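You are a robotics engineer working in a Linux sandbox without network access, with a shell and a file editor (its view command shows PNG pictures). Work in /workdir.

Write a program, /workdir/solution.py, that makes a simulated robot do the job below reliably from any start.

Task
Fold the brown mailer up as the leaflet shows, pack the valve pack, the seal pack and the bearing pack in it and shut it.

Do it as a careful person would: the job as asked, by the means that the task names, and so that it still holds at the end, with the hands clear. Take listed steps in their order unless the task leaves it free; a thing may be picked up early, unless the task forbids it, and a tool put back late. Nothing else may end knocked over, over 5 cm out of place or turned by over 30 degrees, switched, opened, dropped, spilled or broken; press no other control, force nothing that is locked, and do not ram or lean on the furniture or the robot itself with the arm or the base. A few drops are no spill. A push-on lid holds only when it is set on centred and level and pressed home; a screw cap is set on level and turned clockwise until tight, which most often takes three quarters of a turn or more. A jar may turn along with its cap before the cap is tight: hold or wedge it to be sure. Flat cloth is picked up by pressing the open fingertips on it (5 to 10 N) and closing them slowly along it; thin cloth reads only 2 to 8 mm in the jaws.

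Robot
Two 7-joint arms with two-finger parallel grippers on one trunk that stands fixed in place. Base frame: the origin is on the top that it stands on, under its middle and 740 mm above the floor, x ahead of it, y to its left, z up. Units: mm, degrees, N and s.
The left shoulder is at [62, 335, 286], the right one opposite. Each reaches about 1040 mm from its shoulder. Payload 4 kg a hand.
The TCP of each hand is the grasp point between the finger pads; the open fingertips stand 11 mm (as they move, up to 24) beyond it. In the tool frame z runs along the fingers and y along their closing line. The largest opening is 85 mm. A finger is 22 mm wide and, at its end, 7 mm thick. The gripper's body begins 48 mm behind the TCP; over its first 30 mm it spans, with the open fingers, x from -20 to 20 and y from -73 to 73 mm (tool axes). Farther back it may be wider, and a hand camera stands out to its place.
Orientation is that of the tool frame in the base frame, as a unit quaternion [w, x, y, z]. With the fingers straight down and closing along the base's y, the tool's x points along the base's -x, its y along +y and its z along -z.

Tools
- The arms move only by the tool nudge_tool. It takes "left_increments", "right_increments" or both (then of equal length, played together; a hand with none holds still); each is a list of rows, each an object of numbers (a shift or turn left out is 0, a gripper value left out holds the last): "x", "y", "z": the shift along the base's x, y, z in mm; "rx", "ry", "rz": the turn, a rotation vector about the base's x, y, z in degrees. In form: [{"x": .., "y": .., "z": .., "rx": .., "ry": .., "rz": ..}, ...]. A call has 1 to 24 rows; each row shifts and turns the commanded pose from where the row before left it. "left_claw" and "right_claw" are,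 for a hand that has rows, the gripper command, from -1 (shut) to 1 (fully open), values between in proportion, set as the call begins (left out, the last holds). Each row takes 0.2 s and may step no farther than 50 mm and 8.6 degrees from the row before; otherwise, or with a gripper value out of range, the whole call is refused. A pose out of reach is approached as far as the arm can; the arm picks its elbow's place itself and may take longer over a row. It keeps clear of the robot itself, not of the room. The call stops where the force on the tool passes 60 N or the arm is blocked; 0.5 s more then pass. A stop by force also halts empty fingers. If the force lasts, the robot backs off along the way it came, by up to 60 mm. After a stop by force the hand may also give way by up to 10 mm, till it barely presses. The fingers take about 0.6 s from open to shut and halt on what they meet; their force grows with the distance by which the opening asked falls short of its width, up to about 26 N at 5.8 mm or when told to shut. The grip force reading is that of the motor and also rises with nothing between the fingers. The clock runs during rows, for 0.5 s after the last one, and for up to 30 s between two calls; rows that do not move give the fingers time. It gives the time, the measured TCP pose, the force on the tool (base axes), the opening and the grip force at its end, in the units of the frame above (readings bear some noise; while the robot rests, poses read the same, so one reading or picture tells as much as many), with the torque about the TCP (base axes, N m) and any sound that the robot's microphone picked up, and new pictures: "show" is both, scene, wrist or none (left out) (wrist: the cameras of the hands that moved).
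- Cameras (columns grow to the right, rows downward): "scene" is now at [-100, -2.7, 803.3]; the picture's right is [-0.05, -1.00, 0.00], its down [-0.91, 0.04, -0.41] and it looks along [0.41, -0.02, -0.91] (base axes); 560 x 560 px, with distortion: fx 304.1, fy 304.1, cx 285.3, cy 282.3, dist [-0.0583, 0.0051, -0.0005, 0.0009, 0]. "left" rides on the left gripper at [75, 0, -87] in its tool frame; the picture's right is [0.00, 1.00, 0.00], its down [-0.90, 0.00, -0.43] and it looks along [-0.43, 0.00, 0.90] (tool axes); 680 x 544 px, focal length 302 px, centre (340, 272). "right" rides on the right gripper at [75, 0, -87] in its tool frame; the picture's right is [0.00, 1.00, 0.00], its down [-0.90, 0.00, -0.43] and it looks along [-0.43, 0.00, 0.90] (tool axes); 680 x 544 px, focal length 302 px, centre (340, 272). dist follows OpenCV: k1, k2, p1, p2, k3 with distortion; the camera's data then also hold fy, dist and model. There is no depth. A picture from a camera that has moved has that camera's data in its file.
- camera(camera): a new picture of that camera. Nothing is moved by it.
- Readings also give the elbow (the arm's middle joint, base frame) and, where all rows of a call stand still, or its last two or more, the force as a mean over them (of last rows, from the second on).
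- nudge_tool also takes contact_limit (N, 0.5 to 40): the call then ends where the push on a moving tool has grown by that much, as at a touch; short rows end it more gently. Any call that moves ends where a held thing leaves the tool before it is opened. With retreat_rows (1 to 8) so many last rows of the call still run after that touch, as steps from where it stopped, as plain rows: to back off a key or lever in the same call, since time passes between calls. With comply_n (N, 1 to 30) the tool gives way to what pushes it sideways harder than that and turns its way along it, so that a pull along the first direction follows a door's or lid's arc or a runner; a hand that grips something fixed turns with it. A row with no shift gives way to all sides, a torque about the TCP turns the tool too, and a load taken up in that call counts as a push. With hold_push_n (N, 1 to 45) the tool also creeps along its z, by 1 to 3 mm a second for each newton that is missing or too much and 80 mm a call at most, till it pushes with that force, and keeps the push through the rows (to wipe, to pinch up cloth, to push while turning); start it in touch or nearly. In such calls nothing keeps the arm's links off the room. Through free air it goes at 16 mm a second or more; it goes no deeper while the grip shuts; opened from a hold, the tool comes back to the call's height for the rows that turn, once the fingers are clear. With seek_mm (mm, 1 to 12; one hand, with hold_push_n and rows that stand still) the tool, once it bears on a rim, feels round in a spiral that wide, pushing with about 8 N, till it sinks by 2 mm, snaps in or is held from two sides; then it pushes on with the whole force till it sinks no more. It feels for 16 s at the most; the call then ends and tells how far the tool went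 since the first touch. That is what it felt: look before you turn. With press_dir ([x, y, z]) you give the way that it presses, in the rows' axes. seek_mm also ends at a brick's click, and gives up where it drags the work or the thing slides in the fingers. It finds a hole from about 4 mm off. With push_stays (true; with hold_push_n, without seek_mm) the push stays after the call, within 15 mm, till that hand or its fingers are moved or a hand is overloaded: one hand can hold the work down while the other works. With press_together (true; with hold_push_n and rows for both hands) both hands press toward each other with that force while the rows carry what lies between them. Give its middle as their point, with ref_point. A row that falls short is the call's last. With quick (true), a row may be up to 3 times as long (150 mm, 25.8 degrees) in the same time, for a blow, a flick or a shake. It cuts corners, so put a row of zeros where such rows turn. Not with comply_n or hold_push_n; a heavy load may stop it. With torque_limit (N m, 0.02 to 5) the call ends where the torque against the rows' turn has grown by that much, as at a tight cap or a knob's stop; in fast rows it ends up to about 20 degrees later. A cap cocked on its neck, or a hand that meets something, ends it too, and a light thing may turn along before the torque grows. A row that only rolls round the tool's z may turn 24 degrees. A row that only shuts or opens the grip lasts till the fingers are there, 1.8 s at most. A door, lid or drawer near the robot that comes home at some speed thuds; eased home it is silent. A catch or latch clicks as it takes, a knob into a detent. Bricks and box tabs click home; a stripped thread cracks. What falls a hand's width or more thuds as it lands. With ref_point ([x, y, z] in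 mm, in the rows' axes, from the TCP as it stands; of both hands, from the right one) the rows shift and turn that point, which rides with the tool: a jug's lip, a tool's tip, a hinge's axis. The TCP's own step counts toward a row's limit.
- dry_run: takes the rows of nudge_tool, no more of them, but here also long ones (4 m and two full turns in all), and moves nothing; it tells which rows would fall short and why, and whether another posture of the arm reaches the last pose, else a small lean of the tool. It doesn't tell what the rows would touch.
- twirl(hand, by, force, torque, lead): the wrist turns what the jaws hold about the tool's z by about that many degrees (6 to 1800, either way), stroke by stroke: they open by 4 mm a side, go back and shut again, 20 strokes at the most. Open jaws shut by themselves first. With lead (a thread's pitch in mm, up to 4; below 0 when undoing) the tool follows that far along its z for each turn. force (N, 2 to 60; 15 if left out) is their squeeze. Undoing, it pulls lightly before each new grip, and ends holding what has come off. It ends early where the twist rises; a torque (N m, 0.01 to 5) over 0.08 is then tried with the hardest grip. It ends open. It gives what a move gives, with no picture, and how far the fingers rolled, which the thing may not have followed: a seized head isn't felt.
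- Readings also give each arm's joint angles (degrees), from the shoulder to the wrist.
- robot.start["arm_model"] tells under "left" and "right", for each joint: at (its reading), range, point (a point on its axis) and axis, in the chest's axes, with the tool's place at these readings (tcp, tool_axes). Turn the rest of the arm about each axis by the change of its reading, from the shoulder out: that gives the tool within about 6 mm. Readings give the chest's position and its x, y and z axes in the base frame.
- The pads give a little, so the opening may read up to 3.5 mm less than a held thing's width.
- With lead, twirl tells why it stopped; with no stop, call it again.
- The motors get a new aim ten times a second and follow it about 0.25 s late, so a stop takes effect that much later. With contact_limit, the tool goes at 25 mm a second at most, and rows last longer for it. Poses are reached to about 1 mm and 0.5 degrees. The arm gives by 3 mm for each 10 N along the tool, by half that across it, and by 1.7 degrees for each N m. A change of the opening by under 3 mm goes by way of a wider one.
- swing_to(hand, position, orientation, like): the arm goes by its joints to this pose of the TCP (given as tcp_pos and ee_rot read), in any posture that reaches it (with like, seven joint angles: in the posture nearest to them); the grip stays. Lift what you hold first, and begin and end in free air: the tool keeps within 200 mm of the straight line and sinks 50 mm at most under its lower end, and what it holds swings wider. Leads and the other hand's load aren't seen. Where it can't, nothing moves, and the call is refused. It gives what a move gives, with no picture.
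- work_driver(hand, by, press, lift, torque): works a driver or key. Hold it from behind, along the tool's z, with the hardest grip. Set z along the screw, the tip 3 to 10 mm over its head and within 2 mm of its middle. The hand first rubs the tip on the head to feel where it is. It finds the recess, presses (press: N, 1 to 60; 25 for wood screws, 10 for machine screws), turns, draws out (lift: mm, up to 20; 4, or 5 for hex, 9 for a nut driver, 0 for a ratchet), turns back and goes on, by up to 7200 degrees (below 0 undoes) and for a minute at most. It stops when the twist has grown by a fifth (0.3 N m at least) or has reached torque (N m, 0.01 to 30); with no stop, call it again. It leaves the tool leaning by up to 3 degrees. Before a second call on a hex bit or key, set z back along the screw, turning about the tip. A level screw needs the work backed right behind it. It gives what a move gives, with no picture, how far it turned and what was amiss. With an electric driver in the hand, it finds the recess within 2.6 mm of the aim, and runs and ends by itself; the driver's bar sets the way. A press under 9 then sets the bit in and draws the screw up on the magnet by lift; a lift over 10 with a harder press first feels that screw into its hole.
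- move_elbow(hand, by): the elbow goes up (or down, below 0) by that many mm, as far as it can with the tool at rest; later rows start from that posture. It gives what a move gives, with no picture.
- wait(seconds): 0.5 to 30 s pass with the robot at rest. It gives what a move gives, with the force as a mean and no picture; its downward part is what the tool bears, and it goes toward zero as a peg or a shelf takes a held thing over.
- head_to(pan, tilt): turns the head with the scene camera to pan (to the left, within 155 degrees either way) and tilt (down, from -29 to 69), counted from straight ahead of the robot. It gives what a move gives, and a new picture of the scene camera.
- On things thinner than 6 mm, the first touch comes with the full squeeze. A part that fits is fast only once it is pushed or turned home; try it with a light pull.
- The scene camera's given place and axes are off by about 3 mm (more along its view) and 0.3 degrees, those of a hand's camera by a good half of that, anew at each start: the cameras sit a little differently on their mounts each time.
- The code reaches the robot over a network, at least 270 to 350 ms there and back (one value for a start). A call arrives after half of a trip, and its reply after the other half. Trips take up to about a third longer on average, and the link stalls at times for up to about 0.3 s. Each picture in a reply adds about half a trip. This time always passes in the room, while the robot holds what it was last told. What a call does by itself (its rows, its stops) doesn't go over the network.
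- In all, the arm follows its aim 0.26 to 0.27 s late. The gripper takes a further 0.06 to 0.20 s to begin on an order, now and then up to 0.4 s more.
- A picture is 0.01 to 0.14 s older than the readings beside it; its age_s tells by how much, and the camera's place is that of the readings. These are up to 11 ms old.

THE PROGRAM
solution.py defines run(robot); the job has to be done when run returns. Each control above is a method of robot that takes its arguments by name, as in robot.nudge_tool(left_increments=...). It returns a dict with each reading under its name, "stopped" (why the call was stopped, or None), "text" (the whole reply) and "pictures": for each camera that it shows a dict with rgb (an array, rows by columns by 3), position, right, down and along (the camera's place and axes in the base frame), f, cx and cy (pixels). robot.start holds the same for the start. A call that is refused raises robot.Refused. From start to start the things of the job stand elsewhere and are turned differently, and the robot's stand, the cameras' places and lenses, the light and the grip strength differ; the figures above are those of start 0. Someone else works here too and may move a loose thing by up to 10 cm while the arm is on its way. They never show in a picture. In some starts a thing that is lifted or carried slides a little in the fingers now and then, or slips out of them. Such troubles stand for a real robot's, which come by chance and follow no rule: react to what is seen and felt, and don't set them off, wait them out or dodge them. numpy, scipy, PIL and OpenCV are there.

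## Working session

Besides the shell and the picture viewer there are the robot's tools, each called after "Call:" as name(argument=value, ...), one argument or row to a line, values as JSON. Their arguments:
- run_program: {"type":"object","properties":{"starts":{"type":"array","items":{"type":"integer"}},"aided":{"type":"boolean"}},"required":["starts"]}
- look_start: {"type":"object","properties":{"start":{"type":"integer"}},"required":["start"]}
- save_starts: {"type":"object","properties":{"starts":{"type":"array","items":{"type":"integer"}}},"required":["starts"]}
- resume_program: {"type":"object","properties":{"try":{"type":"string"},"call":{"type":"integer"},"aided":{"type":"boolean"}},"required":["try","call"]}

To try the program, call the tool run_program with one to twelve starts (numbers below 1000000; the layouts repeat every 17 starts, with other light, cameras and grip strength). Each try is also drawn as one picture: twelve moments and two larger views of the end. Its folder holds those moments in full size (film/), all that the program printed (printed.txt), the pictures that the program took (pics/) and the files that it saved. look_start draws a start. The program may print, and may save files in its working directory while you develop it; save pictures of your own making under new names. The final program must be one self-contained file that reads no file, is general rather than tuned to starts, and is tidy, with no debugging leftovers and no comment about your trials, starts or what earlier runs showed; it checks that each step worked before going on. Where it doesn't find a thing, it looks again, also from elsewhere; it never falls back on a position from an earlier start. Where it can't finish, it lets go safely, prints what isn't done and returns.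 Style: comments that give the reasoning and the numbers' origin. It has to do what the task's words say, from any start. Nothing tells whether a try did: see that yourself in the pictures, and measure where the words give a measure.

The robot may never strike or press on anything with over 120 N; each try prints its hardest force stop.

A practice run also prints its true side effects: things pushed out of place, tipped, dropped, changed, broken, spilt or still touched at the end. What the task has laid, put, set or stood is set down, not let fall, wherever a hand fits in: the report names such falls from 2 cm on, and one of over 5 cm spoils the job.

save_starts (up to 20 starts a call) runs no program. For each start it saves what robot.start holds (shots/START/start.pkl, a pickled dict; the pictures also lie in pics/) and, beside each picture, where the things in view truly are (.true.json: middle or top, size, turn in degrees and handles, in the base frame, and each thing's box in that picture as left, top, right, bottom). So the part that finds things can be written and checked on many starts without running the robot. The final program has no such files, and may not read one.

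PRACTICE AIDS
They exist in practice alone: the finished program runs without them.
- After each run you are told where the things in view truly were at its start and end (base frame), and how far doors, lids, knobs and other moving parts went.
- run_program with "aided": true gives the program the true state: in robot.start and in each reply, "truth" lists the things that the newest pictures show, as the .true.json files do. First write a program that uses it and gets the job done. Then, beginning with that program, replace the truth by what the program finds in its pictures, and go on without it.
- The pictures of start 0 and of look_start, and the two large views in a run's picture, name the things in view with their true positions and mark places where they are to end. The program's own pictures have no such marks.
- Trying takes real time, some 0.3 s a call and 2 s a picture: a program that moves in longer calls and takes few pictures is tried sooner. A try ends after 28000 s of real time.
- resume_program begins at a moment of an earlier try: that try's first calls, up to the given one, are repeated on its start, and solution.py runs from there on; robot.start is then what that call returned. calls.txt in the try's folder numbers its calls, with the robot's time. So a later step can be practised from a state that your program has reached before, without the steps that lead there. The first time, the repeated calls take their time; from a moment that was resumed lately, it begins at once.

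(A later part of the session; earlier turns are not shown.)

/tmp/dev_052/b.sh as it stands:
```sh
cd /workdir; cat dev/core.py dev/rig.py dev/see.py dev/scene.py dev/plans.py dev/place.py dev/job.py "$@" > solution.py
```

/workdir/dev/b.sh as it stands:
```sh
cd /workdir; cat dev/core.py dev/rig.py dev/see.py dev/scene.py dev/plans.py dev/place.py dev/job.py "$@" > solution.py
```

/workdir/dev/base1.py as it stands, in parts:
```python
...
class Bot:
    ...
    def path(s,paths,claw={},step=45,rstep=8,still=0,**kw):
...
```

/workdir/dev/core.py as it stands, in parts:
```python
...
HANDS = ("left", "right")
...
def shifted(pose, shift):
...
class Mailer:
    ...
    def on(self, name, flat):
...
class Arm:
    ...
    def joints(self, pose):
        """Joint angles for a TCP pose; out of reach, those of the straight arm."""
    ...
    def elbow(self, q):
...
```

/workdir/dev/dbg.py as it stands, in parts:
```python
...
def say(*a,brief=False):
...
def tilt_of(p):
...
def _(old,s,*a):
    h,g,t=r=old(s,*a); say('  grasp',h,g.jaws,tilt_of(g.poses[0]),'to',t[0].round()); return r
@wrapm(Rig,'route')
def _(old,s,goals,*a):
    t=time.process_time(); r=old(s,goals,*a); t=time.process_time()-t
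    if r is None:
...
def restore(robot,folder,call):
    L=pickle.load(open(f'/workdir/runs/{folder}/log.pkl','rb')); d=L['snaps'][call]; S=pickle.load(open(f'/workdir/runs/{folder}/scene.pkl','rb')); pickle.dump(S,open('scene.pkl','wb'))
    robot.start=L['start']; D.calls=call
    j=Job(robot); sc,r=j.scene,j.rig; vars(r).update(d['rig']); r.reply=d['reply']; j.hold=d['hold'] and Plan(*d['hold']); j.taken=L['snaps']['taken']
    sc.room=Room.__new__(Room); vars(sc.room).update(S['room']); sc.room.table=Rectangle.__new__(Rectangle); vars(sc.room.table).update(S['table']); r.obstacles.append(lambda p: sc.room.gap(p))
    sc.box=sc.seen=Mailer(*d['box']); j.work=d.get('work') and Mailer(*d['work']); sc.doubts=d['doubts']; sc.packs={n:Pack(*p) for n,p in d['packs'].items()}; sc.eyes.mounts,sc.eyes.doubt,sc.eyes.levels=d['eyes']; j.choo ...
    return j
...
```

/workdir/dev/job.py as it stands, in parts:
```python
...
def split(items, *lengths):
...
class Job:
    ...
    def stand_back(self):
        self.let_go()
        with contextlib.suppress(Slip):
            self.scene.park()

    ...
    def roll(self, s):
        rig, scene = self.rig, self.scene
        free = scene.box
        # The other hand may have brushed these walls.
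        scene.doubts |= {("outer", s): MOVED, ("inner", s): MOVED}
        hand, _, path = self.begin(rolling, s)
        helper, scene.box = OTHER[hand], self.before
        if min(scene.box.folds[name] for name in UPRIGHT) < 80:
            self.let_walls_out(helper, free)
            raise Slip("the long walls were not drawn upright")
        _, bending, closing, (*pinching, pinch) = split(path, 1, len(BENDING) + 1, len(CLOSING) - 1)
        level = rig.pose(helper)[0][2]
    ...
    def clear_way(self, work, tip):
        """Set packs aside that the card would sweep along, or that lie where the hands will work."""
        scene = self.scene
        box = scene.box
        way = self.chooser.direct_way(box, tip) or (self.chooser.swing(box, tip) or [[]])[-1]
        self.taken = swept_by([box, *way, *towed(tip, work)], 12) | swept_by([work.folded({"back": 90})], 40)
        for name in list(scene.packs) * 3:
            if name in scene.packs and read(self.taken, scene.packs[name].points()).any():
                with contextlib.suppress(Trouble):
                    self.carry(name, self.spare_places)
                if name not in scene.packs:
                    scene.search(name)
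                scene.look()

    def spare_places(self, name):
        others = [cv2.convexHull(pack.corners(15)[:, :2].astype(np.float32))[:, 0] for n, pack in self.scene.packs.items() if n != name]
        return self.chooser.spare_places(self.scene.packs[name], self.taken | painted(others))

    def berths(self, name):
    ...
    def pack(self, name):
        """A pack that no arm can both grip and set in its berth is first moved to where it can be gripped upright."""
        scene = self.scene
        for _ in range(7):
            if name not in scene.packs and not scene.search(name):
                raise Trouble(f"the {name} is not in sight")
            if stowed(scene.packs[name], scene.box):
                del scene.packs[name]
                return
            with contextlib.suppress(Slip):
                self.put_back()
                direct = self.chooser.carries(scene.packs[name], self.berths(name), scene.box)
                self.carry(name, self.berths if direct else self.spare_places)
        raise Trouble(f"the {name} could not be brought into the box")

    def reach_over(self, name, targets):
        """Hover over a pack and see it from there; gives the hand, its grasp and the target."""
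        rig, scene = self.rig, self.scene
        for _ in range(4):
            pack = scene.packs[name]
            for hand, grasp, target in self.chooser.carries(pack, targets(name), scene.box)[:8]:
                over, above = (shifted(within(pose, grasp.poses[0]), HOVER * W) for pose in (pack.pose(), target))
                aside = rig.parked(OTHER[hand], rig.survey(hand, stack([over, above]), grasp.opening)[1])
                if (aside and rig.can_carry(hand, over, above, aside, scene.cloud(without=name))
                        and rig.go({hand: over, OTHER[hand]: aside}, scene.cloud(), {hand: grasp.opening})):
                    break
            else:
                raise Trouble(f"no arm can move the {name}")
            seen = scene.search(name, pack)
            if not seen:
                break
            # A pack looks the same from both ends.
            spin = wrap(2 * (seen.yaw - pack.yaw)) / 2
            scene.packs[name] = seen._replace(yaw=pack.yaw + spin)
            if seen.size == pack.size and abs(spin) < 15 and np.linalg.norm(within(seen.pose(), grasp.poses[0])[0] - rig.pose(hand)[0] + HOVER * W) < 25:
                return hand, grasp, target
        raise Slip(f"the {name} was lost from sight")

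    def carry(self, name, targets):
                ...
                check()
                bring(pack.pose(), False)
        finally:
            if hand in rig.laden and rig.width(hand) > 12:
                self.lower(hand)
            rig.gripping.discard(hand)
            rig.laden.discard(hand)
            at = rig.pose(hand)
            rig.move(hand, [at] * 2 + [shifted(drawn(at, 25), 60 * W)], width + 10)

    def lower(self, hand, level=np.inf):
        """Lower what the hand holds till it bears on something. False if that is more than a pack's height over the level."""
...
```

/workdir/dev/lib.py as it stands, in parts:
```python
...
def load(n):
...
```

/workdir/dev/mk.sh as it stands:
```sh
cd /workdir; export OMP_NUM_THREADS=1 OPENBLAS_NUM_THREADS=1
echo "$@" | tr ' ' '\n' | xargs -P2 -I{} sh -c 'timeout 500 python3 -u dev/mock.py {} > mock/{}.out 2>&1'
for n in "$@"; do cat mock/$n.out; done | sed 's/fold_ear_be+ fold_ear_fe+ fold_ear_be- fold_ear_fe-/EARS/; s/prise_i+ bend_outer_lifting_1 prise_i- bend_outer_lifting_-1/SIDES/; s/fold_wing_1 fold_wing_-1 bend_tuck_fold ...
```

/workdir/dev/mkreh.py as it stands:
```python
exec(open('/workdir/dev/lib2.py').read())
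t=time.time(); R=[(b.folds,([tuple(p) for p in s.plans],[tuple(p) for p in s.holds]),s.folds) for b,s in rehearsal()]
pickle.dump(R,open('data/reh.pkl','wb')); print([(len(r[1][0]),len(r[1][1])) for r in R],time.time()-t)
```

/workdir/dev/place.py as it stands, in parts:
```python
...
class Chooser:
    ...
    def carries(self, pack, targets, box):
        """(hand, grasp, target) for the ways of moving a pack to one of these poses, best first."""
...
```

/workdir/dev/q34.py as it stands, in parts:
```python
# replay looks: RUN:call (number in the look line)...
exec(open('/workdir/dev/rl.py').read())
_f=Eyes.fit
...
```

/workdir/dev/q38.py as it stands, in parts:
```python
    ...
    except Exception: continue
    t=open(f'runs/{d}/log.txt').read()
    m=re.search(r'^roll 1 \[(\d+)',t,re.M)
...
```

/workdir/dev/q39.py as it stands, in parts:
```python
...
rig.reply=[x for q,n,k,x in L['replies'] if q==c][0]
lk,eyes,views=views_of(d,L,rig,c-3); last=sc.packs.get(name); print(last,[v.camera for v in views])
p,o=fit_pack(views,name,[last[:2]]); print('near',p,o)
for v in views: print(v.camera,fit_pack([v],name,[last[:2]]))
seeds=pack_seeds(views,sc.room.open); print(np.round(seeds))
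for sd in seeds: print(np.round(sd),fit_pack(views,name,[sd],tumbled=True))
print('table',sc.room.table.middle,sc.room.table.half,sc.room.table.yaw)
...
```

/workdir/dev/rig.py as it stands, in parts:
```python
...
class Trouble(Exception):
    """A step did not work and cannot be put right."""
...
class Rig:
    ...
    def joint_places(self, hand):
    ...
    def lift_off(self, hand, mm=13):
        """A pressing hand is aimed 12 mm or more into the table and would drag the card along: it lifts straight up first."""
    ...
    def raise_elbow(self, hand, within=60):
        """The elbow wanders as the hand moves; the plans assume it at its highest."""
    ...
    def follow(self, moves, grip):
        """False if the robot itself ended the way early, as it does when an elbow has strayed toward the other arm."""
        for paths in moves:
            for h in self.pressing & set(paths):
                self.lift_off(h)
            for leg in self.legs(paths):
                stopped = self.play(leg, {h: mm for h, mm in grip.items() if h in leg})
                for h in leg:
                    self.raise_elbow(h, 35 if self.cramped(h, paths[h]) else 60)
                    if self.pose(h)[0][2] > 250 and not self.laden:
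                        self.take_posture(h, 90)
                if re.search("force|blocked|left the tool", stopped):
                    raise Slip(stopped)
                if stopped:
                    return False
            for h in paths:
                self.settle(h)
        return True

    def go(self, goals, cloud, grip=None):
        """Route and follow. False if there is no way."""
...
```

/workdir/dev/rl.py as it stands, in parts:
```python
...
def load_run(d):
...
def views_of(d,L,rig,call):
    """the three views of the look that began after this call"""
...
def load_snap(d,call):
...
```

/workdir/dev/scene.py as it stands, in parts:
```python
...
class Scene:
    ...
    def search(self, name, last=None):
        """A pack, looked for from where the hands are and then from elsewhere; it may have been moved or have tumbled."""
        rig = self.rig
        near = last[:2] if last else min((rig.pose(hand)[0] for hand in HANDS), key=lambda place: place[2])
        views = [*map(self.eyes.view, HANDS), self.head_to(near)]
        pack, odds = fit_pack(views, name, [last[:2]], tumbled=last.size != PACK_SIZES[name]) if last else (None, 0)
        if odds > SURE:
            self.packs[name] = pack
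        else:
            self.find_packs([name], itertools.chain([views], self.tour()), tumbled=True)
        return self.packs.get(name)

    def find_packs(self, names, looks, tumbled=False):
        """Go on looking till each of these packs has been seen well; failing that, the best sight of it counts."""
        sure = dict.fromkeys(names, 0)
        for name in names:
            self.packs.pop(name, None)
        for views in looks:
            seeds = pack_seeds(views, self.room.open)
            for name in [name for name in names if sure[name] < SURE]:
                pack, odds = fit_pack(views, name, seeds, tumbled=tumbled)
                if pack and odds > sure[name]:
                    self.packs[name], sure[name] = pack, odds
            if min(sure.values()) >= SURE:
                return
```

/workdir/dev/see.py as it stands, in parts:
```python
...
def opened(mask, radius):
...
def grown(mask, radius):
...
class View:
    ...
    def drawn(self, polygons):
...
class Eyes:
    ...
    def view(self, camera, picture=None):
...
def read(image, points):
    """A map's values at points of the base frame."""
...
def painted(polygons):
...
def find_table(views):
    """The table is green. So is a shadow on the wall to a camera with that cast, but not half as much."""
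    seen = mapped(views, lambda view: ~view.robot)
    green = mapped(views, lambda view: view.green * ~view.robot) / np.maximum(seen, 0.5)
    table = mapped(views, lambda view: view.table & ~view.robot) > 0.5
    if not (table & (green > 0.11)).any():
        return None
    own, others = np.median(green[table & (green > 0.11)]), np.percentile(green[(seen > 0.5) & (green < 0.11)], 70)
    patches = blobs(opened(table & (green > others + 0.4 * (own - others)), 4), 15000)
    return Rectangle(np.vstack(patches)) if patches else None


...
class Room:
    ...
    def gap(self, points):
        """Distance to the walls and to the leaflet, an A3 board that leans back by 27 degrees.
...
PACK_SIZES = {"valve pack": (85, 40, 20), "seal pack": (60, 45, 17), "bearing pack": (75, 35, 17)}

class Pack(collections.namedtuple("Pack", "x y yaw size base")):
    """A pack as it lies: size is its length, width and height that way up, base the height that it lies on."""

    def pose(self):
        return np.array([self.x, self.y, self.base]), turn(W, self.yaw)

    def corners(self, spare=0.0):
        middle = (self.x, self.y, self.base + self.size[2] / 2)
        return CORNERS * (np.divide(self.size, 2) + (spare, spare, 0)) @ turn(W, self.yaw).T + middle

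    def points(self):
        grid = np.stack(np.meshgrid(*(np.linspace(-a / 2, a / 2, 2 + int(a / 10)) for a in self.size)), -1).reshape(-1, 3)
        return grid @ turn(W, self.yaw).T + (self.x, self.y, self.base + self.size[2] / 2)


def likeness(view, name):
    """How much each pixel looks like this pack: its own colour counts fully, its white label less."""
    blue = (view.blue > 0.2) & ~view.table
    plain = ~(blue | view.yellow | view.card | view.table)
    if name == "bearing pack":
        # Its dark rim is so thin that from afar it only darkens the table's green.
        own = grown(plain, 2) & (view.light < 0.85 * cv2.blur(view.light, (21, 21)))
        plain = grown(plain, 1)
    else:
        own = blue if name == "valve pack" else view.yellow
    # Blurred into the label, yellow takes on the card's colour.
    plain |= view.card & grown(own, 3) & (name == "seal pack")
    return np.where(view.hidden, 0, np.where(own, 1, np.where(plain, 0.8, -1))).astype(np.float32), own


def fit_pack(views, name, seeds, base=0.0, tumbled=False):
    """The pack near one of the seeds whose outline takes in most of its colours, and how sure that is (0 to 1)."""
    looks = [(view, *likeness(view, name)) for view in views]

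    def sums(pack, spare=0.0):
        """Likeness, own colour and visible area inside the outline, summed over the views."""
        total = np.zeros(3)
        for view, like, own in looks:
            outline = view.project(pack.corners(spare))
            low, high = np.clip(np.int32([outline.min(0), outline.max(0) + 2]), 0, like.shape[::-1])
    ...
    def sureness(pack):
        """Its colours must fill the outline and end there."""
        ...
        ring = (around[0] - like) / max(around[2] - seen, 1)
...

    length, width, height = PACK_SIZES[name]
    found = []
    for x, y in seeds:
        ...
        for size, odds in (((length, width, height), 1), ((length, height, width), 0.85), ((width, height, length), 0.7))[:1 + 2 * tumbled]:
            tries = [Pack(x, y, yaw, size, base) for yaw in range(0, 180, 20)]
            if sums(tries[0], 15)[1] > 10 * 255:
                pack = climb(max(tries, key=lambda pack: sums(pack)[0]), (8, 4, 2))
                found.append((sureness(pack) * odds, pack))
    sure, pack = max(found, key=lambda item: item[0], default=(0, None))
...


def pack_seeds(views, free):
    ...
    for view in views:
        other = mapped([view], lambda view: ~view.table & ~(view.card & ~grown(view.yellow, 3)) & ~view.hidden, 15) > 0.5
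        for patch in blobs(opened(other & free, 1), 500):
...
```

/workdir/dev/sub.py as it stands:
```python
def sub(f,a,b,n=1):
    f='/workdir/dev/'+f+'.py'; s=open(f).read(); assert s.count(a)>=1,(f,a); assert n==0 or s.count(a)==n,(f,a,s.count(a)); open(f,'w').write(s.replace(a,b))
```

View /workdir/pics/m.png

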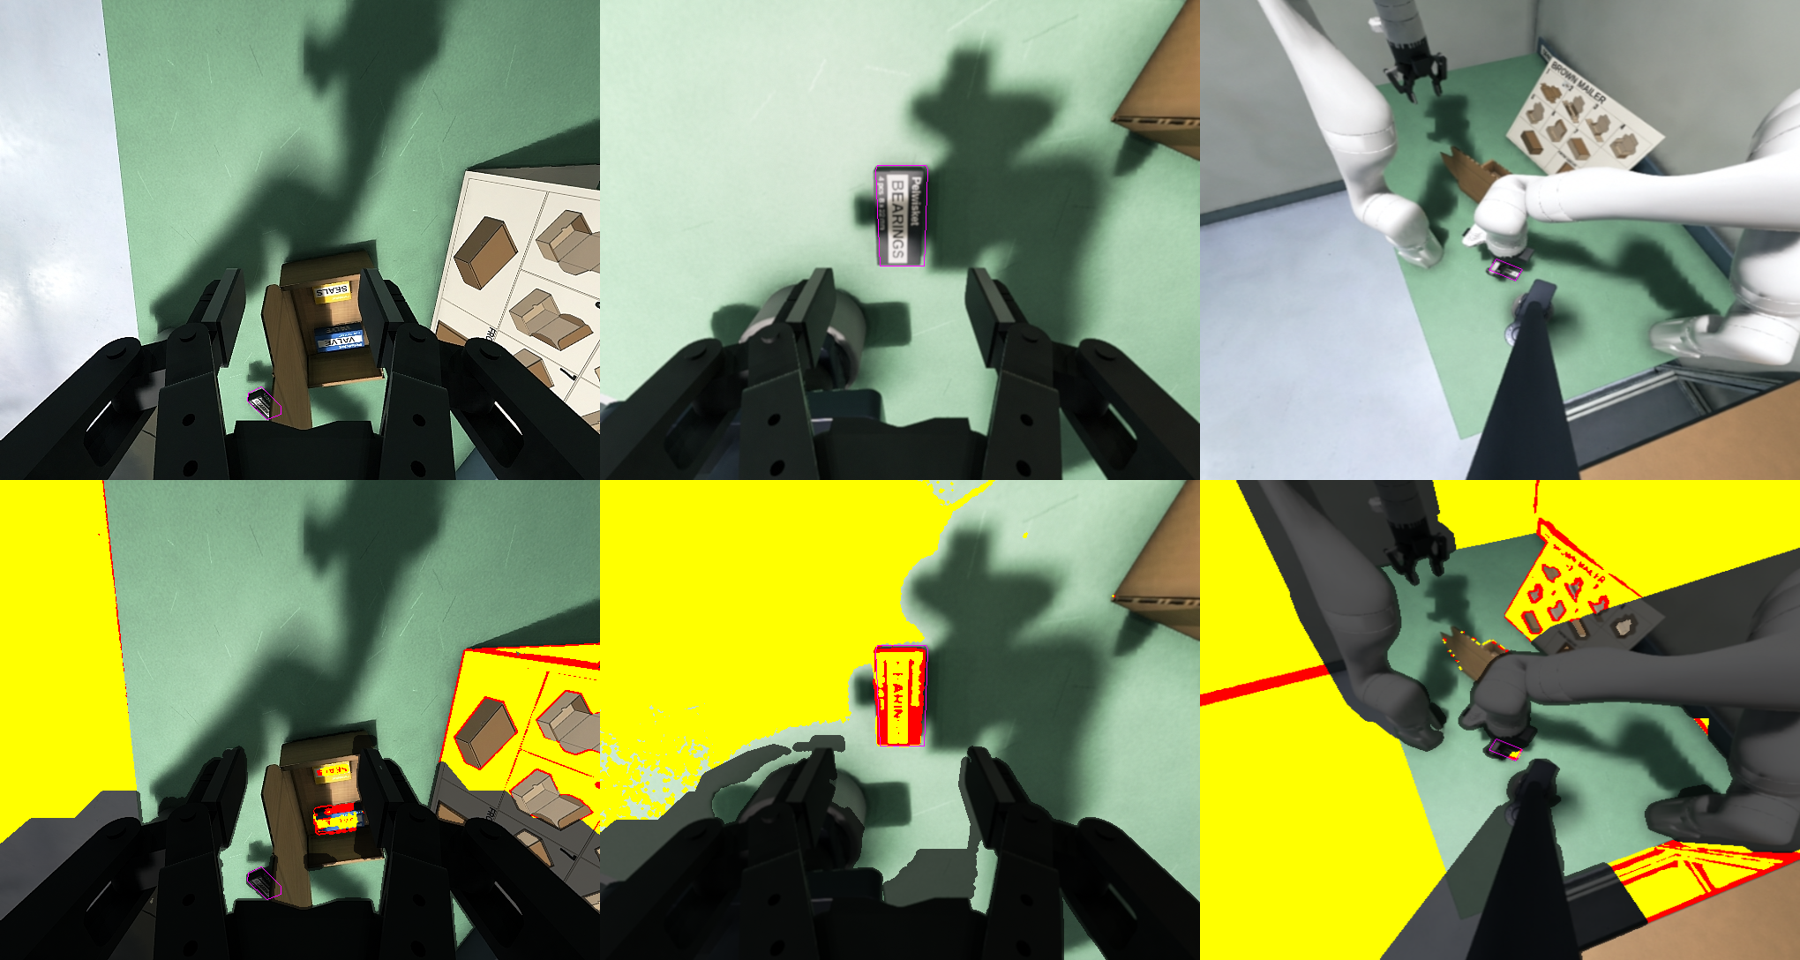

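```bash
cd /workdir; cat > /tmp/e.py <<'E'
exec(open('dev/sub.py').read())
sub('see','''    plain = ~(blue | view.yellow | view.card | view.table)
''','''    plain = ~(blue | view.yellow | view.card | view.table | glare(view))
''')
sub('see','''def likeness(view, name):''','''def glare(view):
    """Where the light bleaches the table. A label is as pale, but has lettering within every 25 pixels."""
    return opened((view.light > 450) & (view.green > 0.02), 12) > 0


def likeness(view, name):''')
sub('see','''~view.table & ~(view.card & ~grown(view.yellow, 3)) & ~view.hidden, 15)''','''~(view.table | glare(view) | view.card & ~grown(view.yellow, 3) | view.hidden), 15)''')
sub('scene','''                pack, odds = fit_pack(views, name, seeds, tumbled=tumbled)
                if pack and odds > sure[name]:''','''                pack, odds = fit_pack(views, name, seeds, self.room.open, tumbled)
                if pack and odds > sure[name]:''')
sub('scene','''fit_pack(views, name, [last[:2]], tumbled=last.size != PACK_SIZES[name])''','''fit_pack(views, name, [last[:2]], self.room.open, last.size != PACK_SIZES[name])''')
sub('see','''def fit_pack(views, name, seeds, base=0.0, tumbled=False):
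    """The pack near one of the seeds whose outline takes in most of its colours, and how sure that is (0 to 1)."""''','''def fit_pack(views, name, seeds, free, tumbled):
    """The pack near a seed, on the free part of the table, whose outline takes in most of its colours; and how sure that is (0 to 1)."""''')
sub('see','Pack(x, y, yaw, size, base) for','Pack(x, y, yaw, size) for')
sub('see','found.append((sureness(pack) * odds, pack))','found.append((sureness(pack) * odds * read(free, pack.corners(-8)).all(), pack))')
sub('see','''"x y yaw size base")):
    """A pack as it lies: size is its length, width and height that way up, base the height that it lies on."""''','''"x y yaw size")):
    """A pack as it lies: size is its length, width and height that way up."""''')
sub('see','np.array([self.x, self.y, self.base]), turn','np.array([self.x, self.y, 0]), turn')
sub('see','middle = (self.x, self.y, self.base + self.size[2] / 2)','middle = (self.x, self.y, self.size[2] / 2)')
sub('see','+ (self.x, self.y, self.base + self.size[2] / 2)','+ (self.x, self.y, self.size[2] / 2)')
E
python3 /tmp/e.py; grep -n "\.base\|base=\|fit_pack\|Pack(" dev/{core,rig,see,scene,plans,place,job,dbg,mock,rl,lib2}.py | cut -c1-170; sed -i 's/Pack(\*p)/Pack(*p[:4])/' dev/rl.py dev/dbg.py; sed -i 's/\[last\[:2\]\])/[last[:2]],sc.room.open,False)/g; s/\[sd\],tumbled=True/[sd],sc.room.open,True/' dev/q39.py; sh dev/b.sh dev/dbg.py; python3 dev/q39.py 055_start81 396 401 bearing
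python3 - <<'E'
from PIL import Image; import numpy as np, glob, json
for f in sorted(glob.glob('/workdir/runs/055_start78/pics/*scene.png'))[:14]:
    a=np.array(Image.open(f).convert('RGB')); print(f[-14:],a.mean((0,1)).round(1),a.std((0,1)).round(1),a.min(),np.percentile(a,1))
E
cat runs/055_start78/pics/*scene.json | head -c 600; ls runs/055_start78 runs/055_start78/film
```

```text
dev/see.py:391:class Pack(collections.namedtuple("Pack", "x y yaw size")):
dev/see.py:426:def fit_pack(views, name, seeds, free, tumbled):
dev/see.py:466:            tries = [Pack(x, y, yaw, size) for yaw in range(0, 180, 20)]
dev/scene.py:141:        pack, odds = fit_pack(views, name, [last[:2]], self.room.open, last.size != PACK_SIZES[name]) if last else (None, 0)
dev/scene.py:156:                pack, odds = fit_pack(views, name, seeds, self.room.open, tumbled)
dev/dbg.py:130:    sc.box=sc.seen=Mailer(*d['box']); j.work=d.get('work') and Mailer(*d['work']); sc.doubts=d['doubts']; sc.packs={n:Pack(*p) for n,p in d['packs'].items(
dev/rl.py:18:                f=files[tuple(np.round(p['position'],1)),p.get('age_s')]; f=min(f,key=lambda q: abs(int(os.path.basename(q).split('_')[0])-c-8))
dev/rl.py:34:    sc.box=Mailer(*s['box']); sc.doubts=s['doubts']; sc.packs={n:Pack(*p) for n,p in s['packs'].items()}
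dev/lib2.py:9:    sc.box=Mailer(*d['box']); sc.packs={k:Pack(*p) for k,p in d['packs'].items()}; rig.obstacles.append(sc.room.gap)
Pack(x=np.float64(92.0), y=np.float64(108.0), yaw=np.float64(85.81295765879834), size=(75, 35, 17)) ['left', 'right', 'scene']
near Pack(x=np.float64(89.5), y=np.float64(107.5), yaw=85.0, size=(75, 35, 17)) 0.721218720151096
left (None, np.float64(-0.1492549019607843))
right (Pack(x=np.float64(89.5), y=np.float64(107.0), yaw=85.0, size=(75, 35, 17)), np.float64(0.7495916166123501))
scene (Pack(x=np.float64(92.0), y=np.float64(108.5), yaw=88, size=(75, 35, 17)), np.float64(0.4859373242452243))
[[ 319.  184.]
 [ 368.  278.]
 [  89.  109.]
 [ 384. -346.]]
[319. 184.] (None, np.float64(0.2745493374076837))
[368. 278.] (None, np.float64(-0.1627227275013234))
[ 89. 109.] (Pack(x=np.float64(89.32432432432432), y=np.float64(106.83783783783784), yaw=85.0, size=(75, 35, 17)), np.float64(0.7473523283423624))
[ 384. -346.] (None, np.float64(0.0))
table [414.46 228.08] [703.17 396.32] 44.664939880371094
/000_scene.png [250.6 250.7 250.7] [6.8 6.6 6.5] 0 230.0
/002_scene.png [250.7 250.7 250.7] [6.4 6.3 6.3] 97 230.0
/003_scene.png [250.6 250.7 250.7] [7.1 6.8 6.7] 28 230.0
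/004_scene.png [250.7 250.7 250.7] [6.8 6.5 6.4] 47 230.0
/005_scene.png [250.6 250.6 250.6] [7.2 6.8 6.7] 44 229.0
/006_scene.png [250.6 250.7 250.7] [7.  6.7 6.6] 0 230.0
/010_scene.png [250.7 250.7 250.7] [6.4 6.3 6.3] 113 230.0
/011_scene.png [250.6 250.7 250.7] [7.2 6.8 6.8] 0 230.0
/012_scene.png [250.7 250.7 250.7] [6.8 6.5 6.4] 61 230.0
/013_scene.png [250.6 250.7 250.7] [7.1 6.7 6.6] 9 230.0
/014_scene.png [250.5 250.6 250.6] [7.6 7.  7. ] 0 229.0
{"position": [-107.8, -12.5, 798.3], "right": [-0.2317, -0.9728, 0.0], "down": [-0.9167, 0.2183, -0.3345], "along": [0.3254, -0.0775, -0.9424], "f": 278.0, "cx": 285.3, "cy": 282.3, "fy": 278.0, "dist": [-0.0583, 0.0051, -0.0005, 0.0009, 0], "model": "radial", "age_s": 0.099}{"position": [-198.2, -54.5, 809.3], "right": [-0.8187, 0.5742, 0.0], "down": [0.4973, 0.7092, -0.4997], "along": [-0.2869, -0.4092, -0.8662], "f": 278.0, "cx": 285.3, "cy": 282.3, "fy": 278.0, "dist": [-0.0583, 0.0051, -0.0005, 0.0009, 0], "model": "radial", "age_s": 0.088}{"position": [-126.6, -57.6, 809.3], "right": [-0runs/055_start78:
calls.txt
film
film.png
log.pkl
log.txt
pics
printed.txt
solution.py

runs/055_start78/film:
00_0s.png
01_5s.png
02_7s.png
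03_11s.png
04_13s.png
05_15s.png
06_21s.png
07_23s.png
08_27s.png
09_29s.png
10_31s.png
11_35s.png
```

View /workdir/runs/055_start78/film.png

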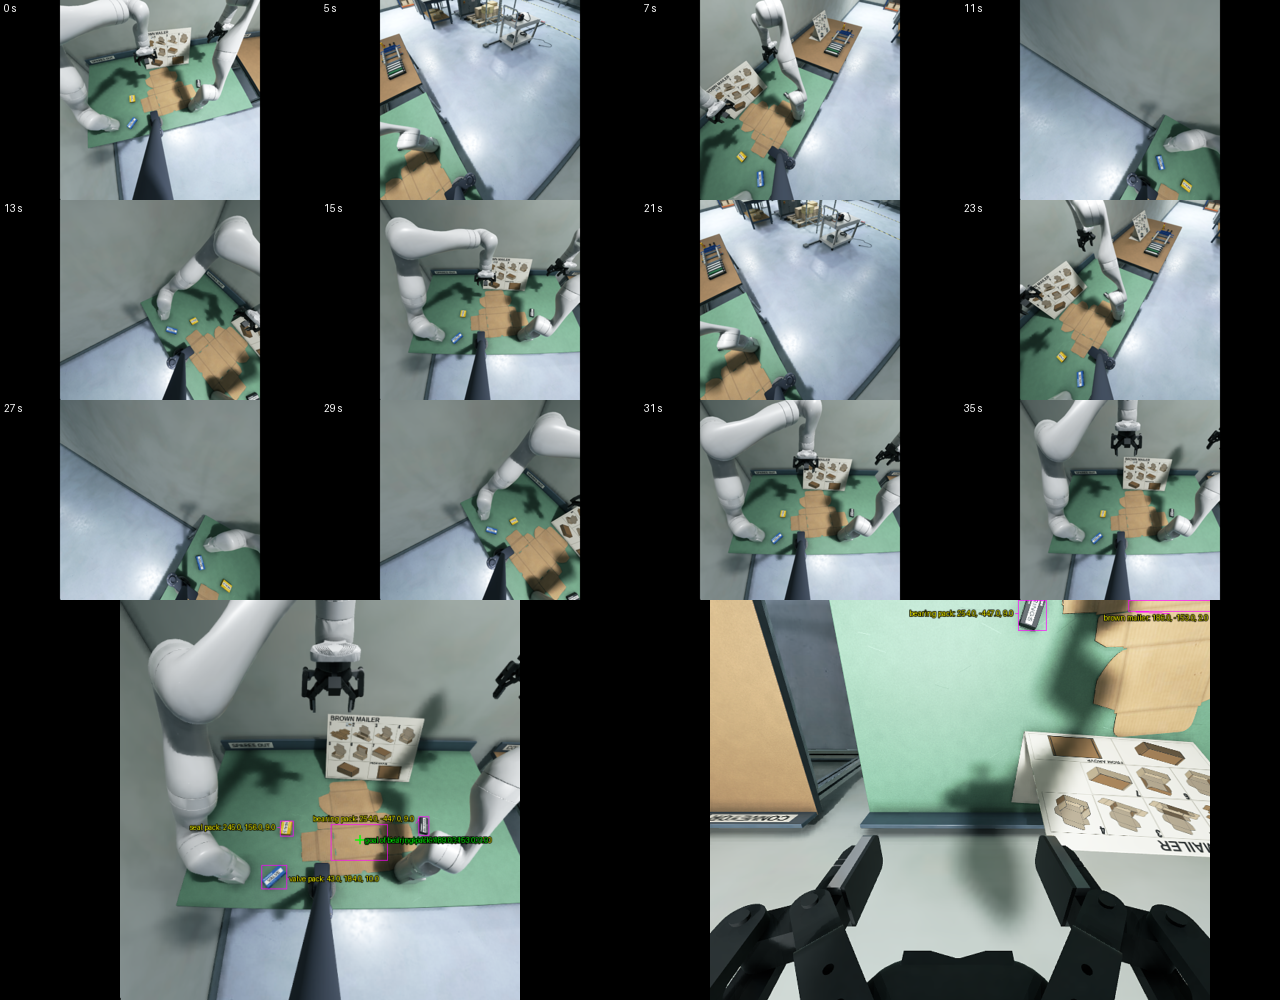

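```bash
cd /workdir; cat > dev/q40.py <<'E'
# replay all 3-call pack searches of these runs, with and without the glare rule
exec(open('/workdir/dev/rl.py').read())
import re
G=glare
for d in sys.argv[1:]:
    d=os.path.basename(d.rstrip('/')); t=open(f'runs/{d}/log.txt').read()
    found=re.findall(r'search \[(\d+) \d+s\] 3 (\w+ pack) \[([^\]]*)\]',t)
    if not found: continue
    L,rig=load_run(d); L,rig,sc,ch=load_snap(d,min(k for k in L['snaps'] if k!='taken')); out=[]; looks=list(L['looks'])
    for c,name,p in found:
        c=int(c); p=np.array(p.split(),float); lk=min(looks,key=lambda l:abs(l['call']-c))
        L['looks']=[dict(lk,call=c-3)]; rig.reply=[x for q,n,k,x in L['replies'] if q==c][0]
        lk,eyes,views=views_of(d,L,rig,c-3); r=[]
        for g in (lambda v: np.zeros(v.light.shape,bool),G):
            glare=g; r.append(fit_pack(views,name,[p[:2]],sc.room.open,False))
        out.append(f"{name[0]} {r[0][1]:.2f}>{r[1][1]:.2f}"+(f" d{np.hypot(*np.subtract(r[0][0][:2],r[1][0][:2])):.1f}" if r[0][0] and r[1][0] else ''))
    print(d,' | '.join(out))
E
python3 dev/q40.py runs/055_start*
```

```text
055_start68 v 0.81>0.81 d0.0 | v 0.81>0.81 d0.0 | v 0.83>0.82 d0.0 | s 0.79>0.79 d0.0 | b 0.71>0.71 d0.0
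055_start71 v 0.80>0.80 d0.0 | s 0.72>0.72 d0.0 | v 0.80>0.79 d0.0 | s 0.83>0.83 d0.0 | b 0.79>0.79 d0.0
055_start72 v 0.81>0.81 d0.0 | v 0.82>0.82 d0.0 | s 0.86>0.86 d0.0 | s 0.81>0.78 d0.0 | s 0.85>0.85 d0.0 | b 0.82>0.82 d0.0
055_start73 v 0.76>0.76 d0.0 | s 0.77>0.77 d0.0 | b 0.68>0.67 d0.0 | v 0.83>0.83 d0.0 | v 0.83>0.83 d0.0 | v 0.84>0.84 d0.0 | s 0.79>0.79 d0.0 | b 0.75>0.75 d0.0
055_start74 v 0.84>0.84 d0.0 | s 0.74>0.74 d0.0 | v 0.81>0.81 d0.7 | b 0.79>0.79 d0.0
055_start75 v 0.83>0.83 d0.0 | s 0.80>0.69 d0.0 | b 0.77>0.77 d0.0
055_start76 v 0.82>0.82 d0.0 | s 0.83>0.83 d0.0 | s 0.80>0.77 d0.0 | b 0.81>0.81 d0.0
055_start79 b 0.77>0.77 d0.0 | v 0.84>0.84 d0.0 | s 0.79>0.79 d0.0 | b 0.83>0.83 d0.0
055_start81 v 0.84>0.84 d0.0 | s 0.53>0.50 d0.0 | b 0.68>0.77 d1.1 | v 0.83>0.83 d0.0 | s 0.84>0.84 d0.0 | b 0.00>0.00
055_start83 v 0.81>0.81 d0.0 | s 0.78>0.78 d0.0
055_start84 b 0.83>0.83 d0.0 | v 0.80>0.78 d0.7 | s 0.73>0.72 d0.0 | b 0.81>0.81 d0.0 | b 0.79>0.79 d0.0
```

```bash
cd /workdir; cat > /tmp/e.py <<'E'
exec(open('dev/sub.py').read())
sub('see','(view.light > 450) & (view.green > 0.02), 12)','(view.light > 450) & (view.green > np.maximum(view.warm, view.blue) + 0.02), 12)')
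E
python3 /tmp/e.py; sh dev/b.sh dev/dbg.py;  python3 dev/q40.py runs/055_start{75,81,72,76}; grep -n "search" runs/055_start81/log.txt | head -3; sed -i 's/last=sc.packs.get(name);/last=Pack(*map(float,sys.argv[5:8]),PACK_SIZES[name]) if len(sys.argv)>5 else sc.packs.get(name);/' dev/q39.py; python3 - <<'E'
import pickle; L=pickle.load(open('/workdir/runs/055_start81/log.pkl','rb')); print([k for k in L['snaps']][:4])
E
```

```text
055_start75 v 0.83>0.83 d0.0 | s 0.80>0.80 d0.0 | b 0.77>0.77 d0.0
055_start81 v 0.84>0.84 d0.0 | s 0.53>0.53 d0.0 | b 0.68>0.77 d1.1 | v 0.83>0.83 d0.0 | s 0.84>0.84 d0.0 | b 0.00>0.00
055_start72 v 0.81>0.81 d0.0 | v 0.82>0.82 d0.0 | s 0.86>0.86 d0.0 | s 0.81>0.81 d0.0 | s 0.85>0.85 d0.0 | b 0.82>0.82 d0.0
055_start76 v 0.82>0.82 d0.0 | s 0.83>0.83 d0.0 | s 0.80>0.80 d0.0 | b 0.81>0.81 d0.0
9:  search [15 65s] 3 valve pack [528. 602.   0.] (85, 40, 20) true None
22:  search [30 90s] 3 seal pack [534. 455. 155.] (60, 45, 17) true None
35:  search [45 116s] 3 bearing pack [167. 127. 108.] (75, 35, 17) true None
[56, 'taken', 77, 93]
```

```bash
cd /workdir; cat > /tmp/e.py <<'E'
exec(open('dev/sub.py').read())
sub('job','''                with contextlib.suppress(Trouble):
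                    self.carry(name, self.spare_places)''','''                with contextlib.suppress(Slip):
                    self.carry(name, self.spare_places)''')
sub('job','''raise Trouble(f"the {name} is not in sight")''','''raise Trouble(f"the {name} is nowhere in sight and in reach")''')
sub('job','''                direct = self.chooser.carries(scene.packs[name], self.berths(name), scene.box)
                self.carry(name, self.berths if direct else self.spare_places)
''','''                if not (self.carry(name, self.berths) or self.carry(name, self.spare_places)):
                    scene.rule_out(name)
''')
sub('job','''gives the hand, its grasp and the target."""''','''gives the hand, its grasp and the target, or None if no arm can move it."""''')
sub('job','''                raise Trouble(f"no arm can move the {name}")
''','''                return None
''')
sub('job','''        rig, scene = self.rig, self.scene
        hand, grasp, target = self.reach_over(name, targets)
''','''        """Move a pack to one of these targets. False if no arm can."""
        rig, scene = self.rig, self.scene
        if not (found := self.reach_over(name, targets)):
            return False
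        hand, grasp, target = found
''')
sub('job','''[shifted(drawn(at, 25), 60 * W)], width + 10)
''','''[shifted(drawn(at, 25), 60 * W)], width + 10)
        return True
''')
sub('scene','''    def find_packs(self''','''    def rule_out(self, name):
        """What no arm can get to may be something else that looks like the pack, so that spot is searched no more."""
        self.room.open &= ~grown(painted([self.packs.pop(name).footprint()]), 3)

    def find_packs(self''')
sub('see','''    def points(self):
        grid''','''    def footprint(self, spare=0.0):
        return cv2.convexHull(self.corners(spare)[:, :2].astype(np.float32))[:, 0]

    def points(self):
        grid''')
sub('job','''        others = [cv2.convexHull(pack.corners(15)[:, :2].astype(np.float32))[:, 0] for n, pack in self.scene.packs.items() if n != name]
''','''        others = [pack.footprint(15) for other, pack in self.scene.packs.items() if other != name]
''')
sub('dbg','''    h,g,t=r=old(s,*a); say('  grasp',h,g.jaws,tilt_of(g.poses[0]),'to',t[0].round()); return r''','''    r=old(s,*a)
    if r: h,g,t=r; say('  grasp',h,g.jaws,tilt_of(g.poses[0]),'to',t[0].round())
    else: say('  no arm can move it')
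    return r''')
E
python3 /tmp/e.py; sh dev/b.sh dev/dbg.py; grep -n "class Trouble" -A8 dev/*.py | head -24; grep -n "\[18[2-9] \|\[19[0-4] " runs/055_start73/log.txt | cut -c1-260; grep -n "places" runs/055_start73/log.txt|head -1;  grep -n "\[35[1-6] " runs/055_start73/log.txt | cut -c1-260; python3 - <<'E'
exec(open('/workdir/dev/rl.py').read())
L,rig=load_run('055_start73')
for c,n,k,x in L['replies']:
    if 186<=c<=190: print(c,n,x['stopped'],x['left_elbow'],x['right_elbow'],x['left_tcp_pos'],x['right_tcp_pos'],x['right_joint angles'])
L,rig,sc,ch=load_snap('055_start73',min(k for k in L['snaps'] if k!='taken')); print(sc.room.table.middle,sc.room.table.half,sc.room.table.yaw,sc.room.walls,sc.room.leaflets)
for c,n,k,x in L['replies']:
    if 186<=c<=190: rig.reply=x; print(c,[sc.room.gap(rig.joint_places(h)).round() for h in HANDS])
E
```

```text
dev/rig.py:7:class Trouble(Exception):
dev/rig.py-8-    """A step did not work and cannot be put right."""
dev/rig.py-9-
dev/rig.py-10-
dev/rig.py-11-class Slip(Trouble):
dev/rig.py-12-    """A move went wrong; after a new look it may be tried again."""
dev/rig.py-13-
dev/rig.py-14-
dev/rig.py-15-def increments(poses):
147:  look[182 367s] (304,241,66) shift 0 edges 213 stray 0.027 n2 cpu 0.6 
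148:    [183 372s] r[-71.  43.  35.] F[-1.6 -0.3 -0.4] w0.0
149:    [184 373s] r[-140.   42.   46.] F[ 0.6 -0.9  0.6] w0.0
150:  look[187 374s] (304,241,66) shift 1 edges 271 stray 0.031 n2 cpu 1.0 be-=80
151:fold_ear fe- [187 374s]
152:    [188 381s] r[-162.  -62.   97.] F[ 0.5  0.2 -0.7] w0.0 stopped in row 8 (right hand): the arm was blocked (upper arm on something outside); the commanded pose is now
153:    elbow [189 384s] right 234 -> 29 3.6s tool 0.3 
155:  !! Slip stopped in row 8 (right hand): the arm was blocked (upper arm on something outside); the commanded pose is now the measured one [189 384s]
156:  look[192 386s] (304,240,66) shift 0 edges 329 stray 0.037 n2 cpu 0.7 fe-=-1
157:fold_ear fe- [192 386s]
158:    [193 394s] r[-164. -100.   96.] F[-0.2  0.1 -0.7] w0.0
159:    [194 396s] r[-163. -103.   27.] F[-0.4 -0.4  0.5] w0.0
160:  way[194 396s] 36 right lean(-0,-0,+v)@[-163. -104.   28.] hold lean(12,-0,+u)@[ 70. -10.   6.]
5:places [254. 397. 200.] [305 240  66] [432. 414.  96.] cpu 35
287:    [351 660s] l[505. -33.  14.] F[-0.8 -0.  -0.7] w65.7
288:    [352 662s] l[505. -33.   8.] F[0.3 0.1 0.8] w39.9
289:    [353 665s] l[505. -33.  92.] F[-0.7  0.4 -0.1] w0.0 stopped in row 3 (left hand): the held thing left the tool; the commanded pose is now the measured one
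290:    [354 667s] l[505. -34. 180.] F[-0.3  0.3 -0.9] w49.7
291:  !! Slip stopped in row 3 (left hand): the held thing left the tool; the commanded pose is now the measured one [354 667s]Traceback (most recent call last):
  File "<stdin>", line 4, in <module>
KeyError: 'left_elbow'
```

```bash
cd /workdir; python3 - <<'E'
exec(open('/workdir/dev/rl.py').read())
L,rig,sc,ch=load_snap('055_start73',187); print(sc.room.table.middle,sc.room.table.half,sc.room.table.yaw,sc.room.walls,sc.room.leaflets)
for c,n,k,x in L['replies']:
    if 183<=c<=194 and 'right_elbow' in x:
        rig.reply=x; a=rig.arms['right']; q=a.joints(rig.pose('right'))
        print(c,n,len(k.get('right_increments',[])),x['right_elbow'],'plan',a.elbow(q).round(),x['right_tcp_pos'],x['right_joint angles'],q.round(),sc.room.gap(rig.joint_places('right')).round())
E
grep -c "blocked" runs/05[345]_start*/log.txt | grep -v ":0"
```

```text
[419.05 225.89] [705.84 398.22] 44.66097640991211 [(array([ 0.7 , -0.71]), np.float64(418.2154235839844)), (array([0.71, 0.7 ]), np.float64(780.8391723632812)), (array([-0.71, -0.7 ]), np.float64(875.8391723632812))] [(array([456.27,  88.35]), array([ 0.77, -0.63]), np.float32(231.01323))]
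183 nudge_tool 11 [402.0, -189.0, 486.4] plan [224. -83. 584.] [242.4, 184.7, 56.7] [23.6, 62.4, -59.5, 96.7, 44.4, 36.4, -29.5] [ 56.  45.  -0.  98. -45.  37.  44.] [230. 228. 197. 134. 222. 240. 229.]
184 nudge_tool 3 [392.9, -230.2, 521.4] plan [ 210. -117.  616.] [214.5, 122.0, 67.7] [18.4, 56.3, -59.6, 110.3, 46.2, 29.5, -34.3] [ 55.  38.  -0. 112. -52.  33.  54.] [230. 227. 187. 114. 228. 233. 218.]
185 head_to 0 [391.6, -227.8, 524.3] plan [ 210. -116.  616.] [214.5, 122.4, 67.6] [18.3, 56.5, -59.8, 110.1, 46.1, 29.8, -34.1] [ 55.  38.  -0. 111. -52.  33.  53.] [230. 227. 187. 113. 227. 232. 218.]
188 nudge_tool 9 [379.0, -307.3, 560.8] plan [ 206. -179.  651.] [298.3, 60.1, 120.0] [5.6, 50.3, -66.9, 108.2, 43.4, 43.0, -23.1] [ 46.  30.  -0. 110. -31.  38.  44.] [230. 226. 164.  66. 212. 239. 168.]
189 move_elbow 0 [226.8, -199.1, 650.8] plan [ 205. -179.  651.] [298.1, 59.9, 120.2] [39.4, 30.4, -9.0, 109.5, -24.3, 36.3, 38.3] [ 46.  30.  -0. 110. -31.  38.  44.] [230. 229. 254. 250. 275. 239. 168.]
190 head_to 0 [226.8, -203.3, 650.8] plan [ 206. -179.  651.] [298.3, 59.9, 120.1] [39.4, 30.4, -9.0, 109.5, -24.3, 36.3, 38.2] [ 46.  30.  -0. 110. -31.  38.  45.] [230. 229. 254. 250. 275. 239. 168.]
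193 nudge_tool 20 [238.3, -172.7, 631.6] plan [ 196. -144.  638.] [329.4, 49.6, 119.7] [42.0, 34.7, -17.6, 98.0, 11.5, 49.1, 87.5] [54. 33. -0. 98. -2. 48. 99.] [230. 229. 258. 258. 320. 299. 181.]
194 nudge_tool 3 [264.6, -142.1, 599.9] plan [ 219. -108.  606.] [332.0, 49.8, 51.4] [43.9, 41.8, -15.9, 100.4, 16.4, 40.4, 87.1] [ 54.  40.  -0. 101.   0.  39. 101.] [230. 230. 261. 266. 300. 245. 152.]
runs/054_start54/log.txt:11
runs/054_start57/log.txt:3
runs/054_start64/log.txt:7
runs/055_start73/log.txt:3
```

```bash
cd /workdir; cat > /tmp/e.py <<'E'
exec(open('dev/sub.py').read())
sub('rig','''            for h in self.pressing & set(paths):
                self.lift_off(h)
''','''            for h in paths:
                if h in self.pressing:
                    self.lift_off(h)
                self.raise_elbow(h, 100)
''')
E
python3 /tmp/e.py; sed -n '/def raise_elbow/,/def take_posture/p' dev/rig.py; python3 dev/mkreh.py; sh dev/mk.sh 3 5 2>&1 | cut -c1-400 | tail -12; sh dev/b.sh dev/dbg.py; df -h /workdir | tail -1
```

```text
    def raise_elbow(self, hand, within=60):
        """The elbow wanders as the hand moves; the plans assume it at its highest."""
        arm = self.arms[hand]
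        for least in (within, 90):
            off = arm.elbow(arm.joints(self.pose(hand))) - self.reply[hand + "_elbow"]
            if np.linalg.norm(off) > least:
                with contextlib.suppress(self.robot.Refused):
                    self.reply = self.robot.move_elbow(hand=hand, by=float(max(off[2], 0) + 25))

    def take_posture(self, hand, within):
[(160, 152), (43, 128), (118, 125), (44, 106), (114, 88), (10, 85), (7, 85), (10, 77), (7, 77), (6, 6), (6, 33), (70, 50), (70, 50), (36, 8), (72, 8), (36, 8)] 8.935119152069092
  File "dbg.py", line 39, in <lambda>
    old=getattr(cls,name); setattr(cls,name,lambda s,*a,**k: f(old,s,*a,**k))
                                                             ~^^^^^^^^^^^^^^
  File "dbg.py", line 101, in _
    old(s)
    ~~~^^^
  File "/workdir/dev/mock.py", line 53, in survey
    sc.box=ns['Mailer'](*d['box']); sc.packs={k:ns['Pack'](*p) for k,p in d['packs'].items()}; sc.rig.obstacles.append(sc.room.gap); sc.park()
                                                ~~~~~~~~~~^^^^
TypeError: Pack.__new__() takes 5 positional arguments but 6 were given

 [0 17s] cpu 0
/dev/vda        252G  3.0G   79G   4% /
```

```bash
cd /workdir; sed -i "s/ns\['Pack'\](\*p)/ns['Pack'](*p[:4])/" dev/mock.py; sed -i 's/Pack(\*p)/Pack(*p[:4])/' dev/lib2.py; sh dev/mk.sh 3 5 2>&1 | cut -c1-500 | tail -12; sh dev/b.sh dev/dbg.py
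```

```text
start 3: valve-sp seal-sp WALLS overfold EARS SIDES !! MOCK call 109 {'arms': (-6,)} roll_1 roll_-1 valve-IN seal-IN bearing-IN FLAPS push_lid shut stand_back [212 635s] cpu 20
start 5: valve-sp seal-sp bearing-sp prise_front haul drag haul drag tip_floor drag BOX valve-IN seal-IN bearing-IN FLAPS push_lid shut stand_back [228 670s] cpu 46
```

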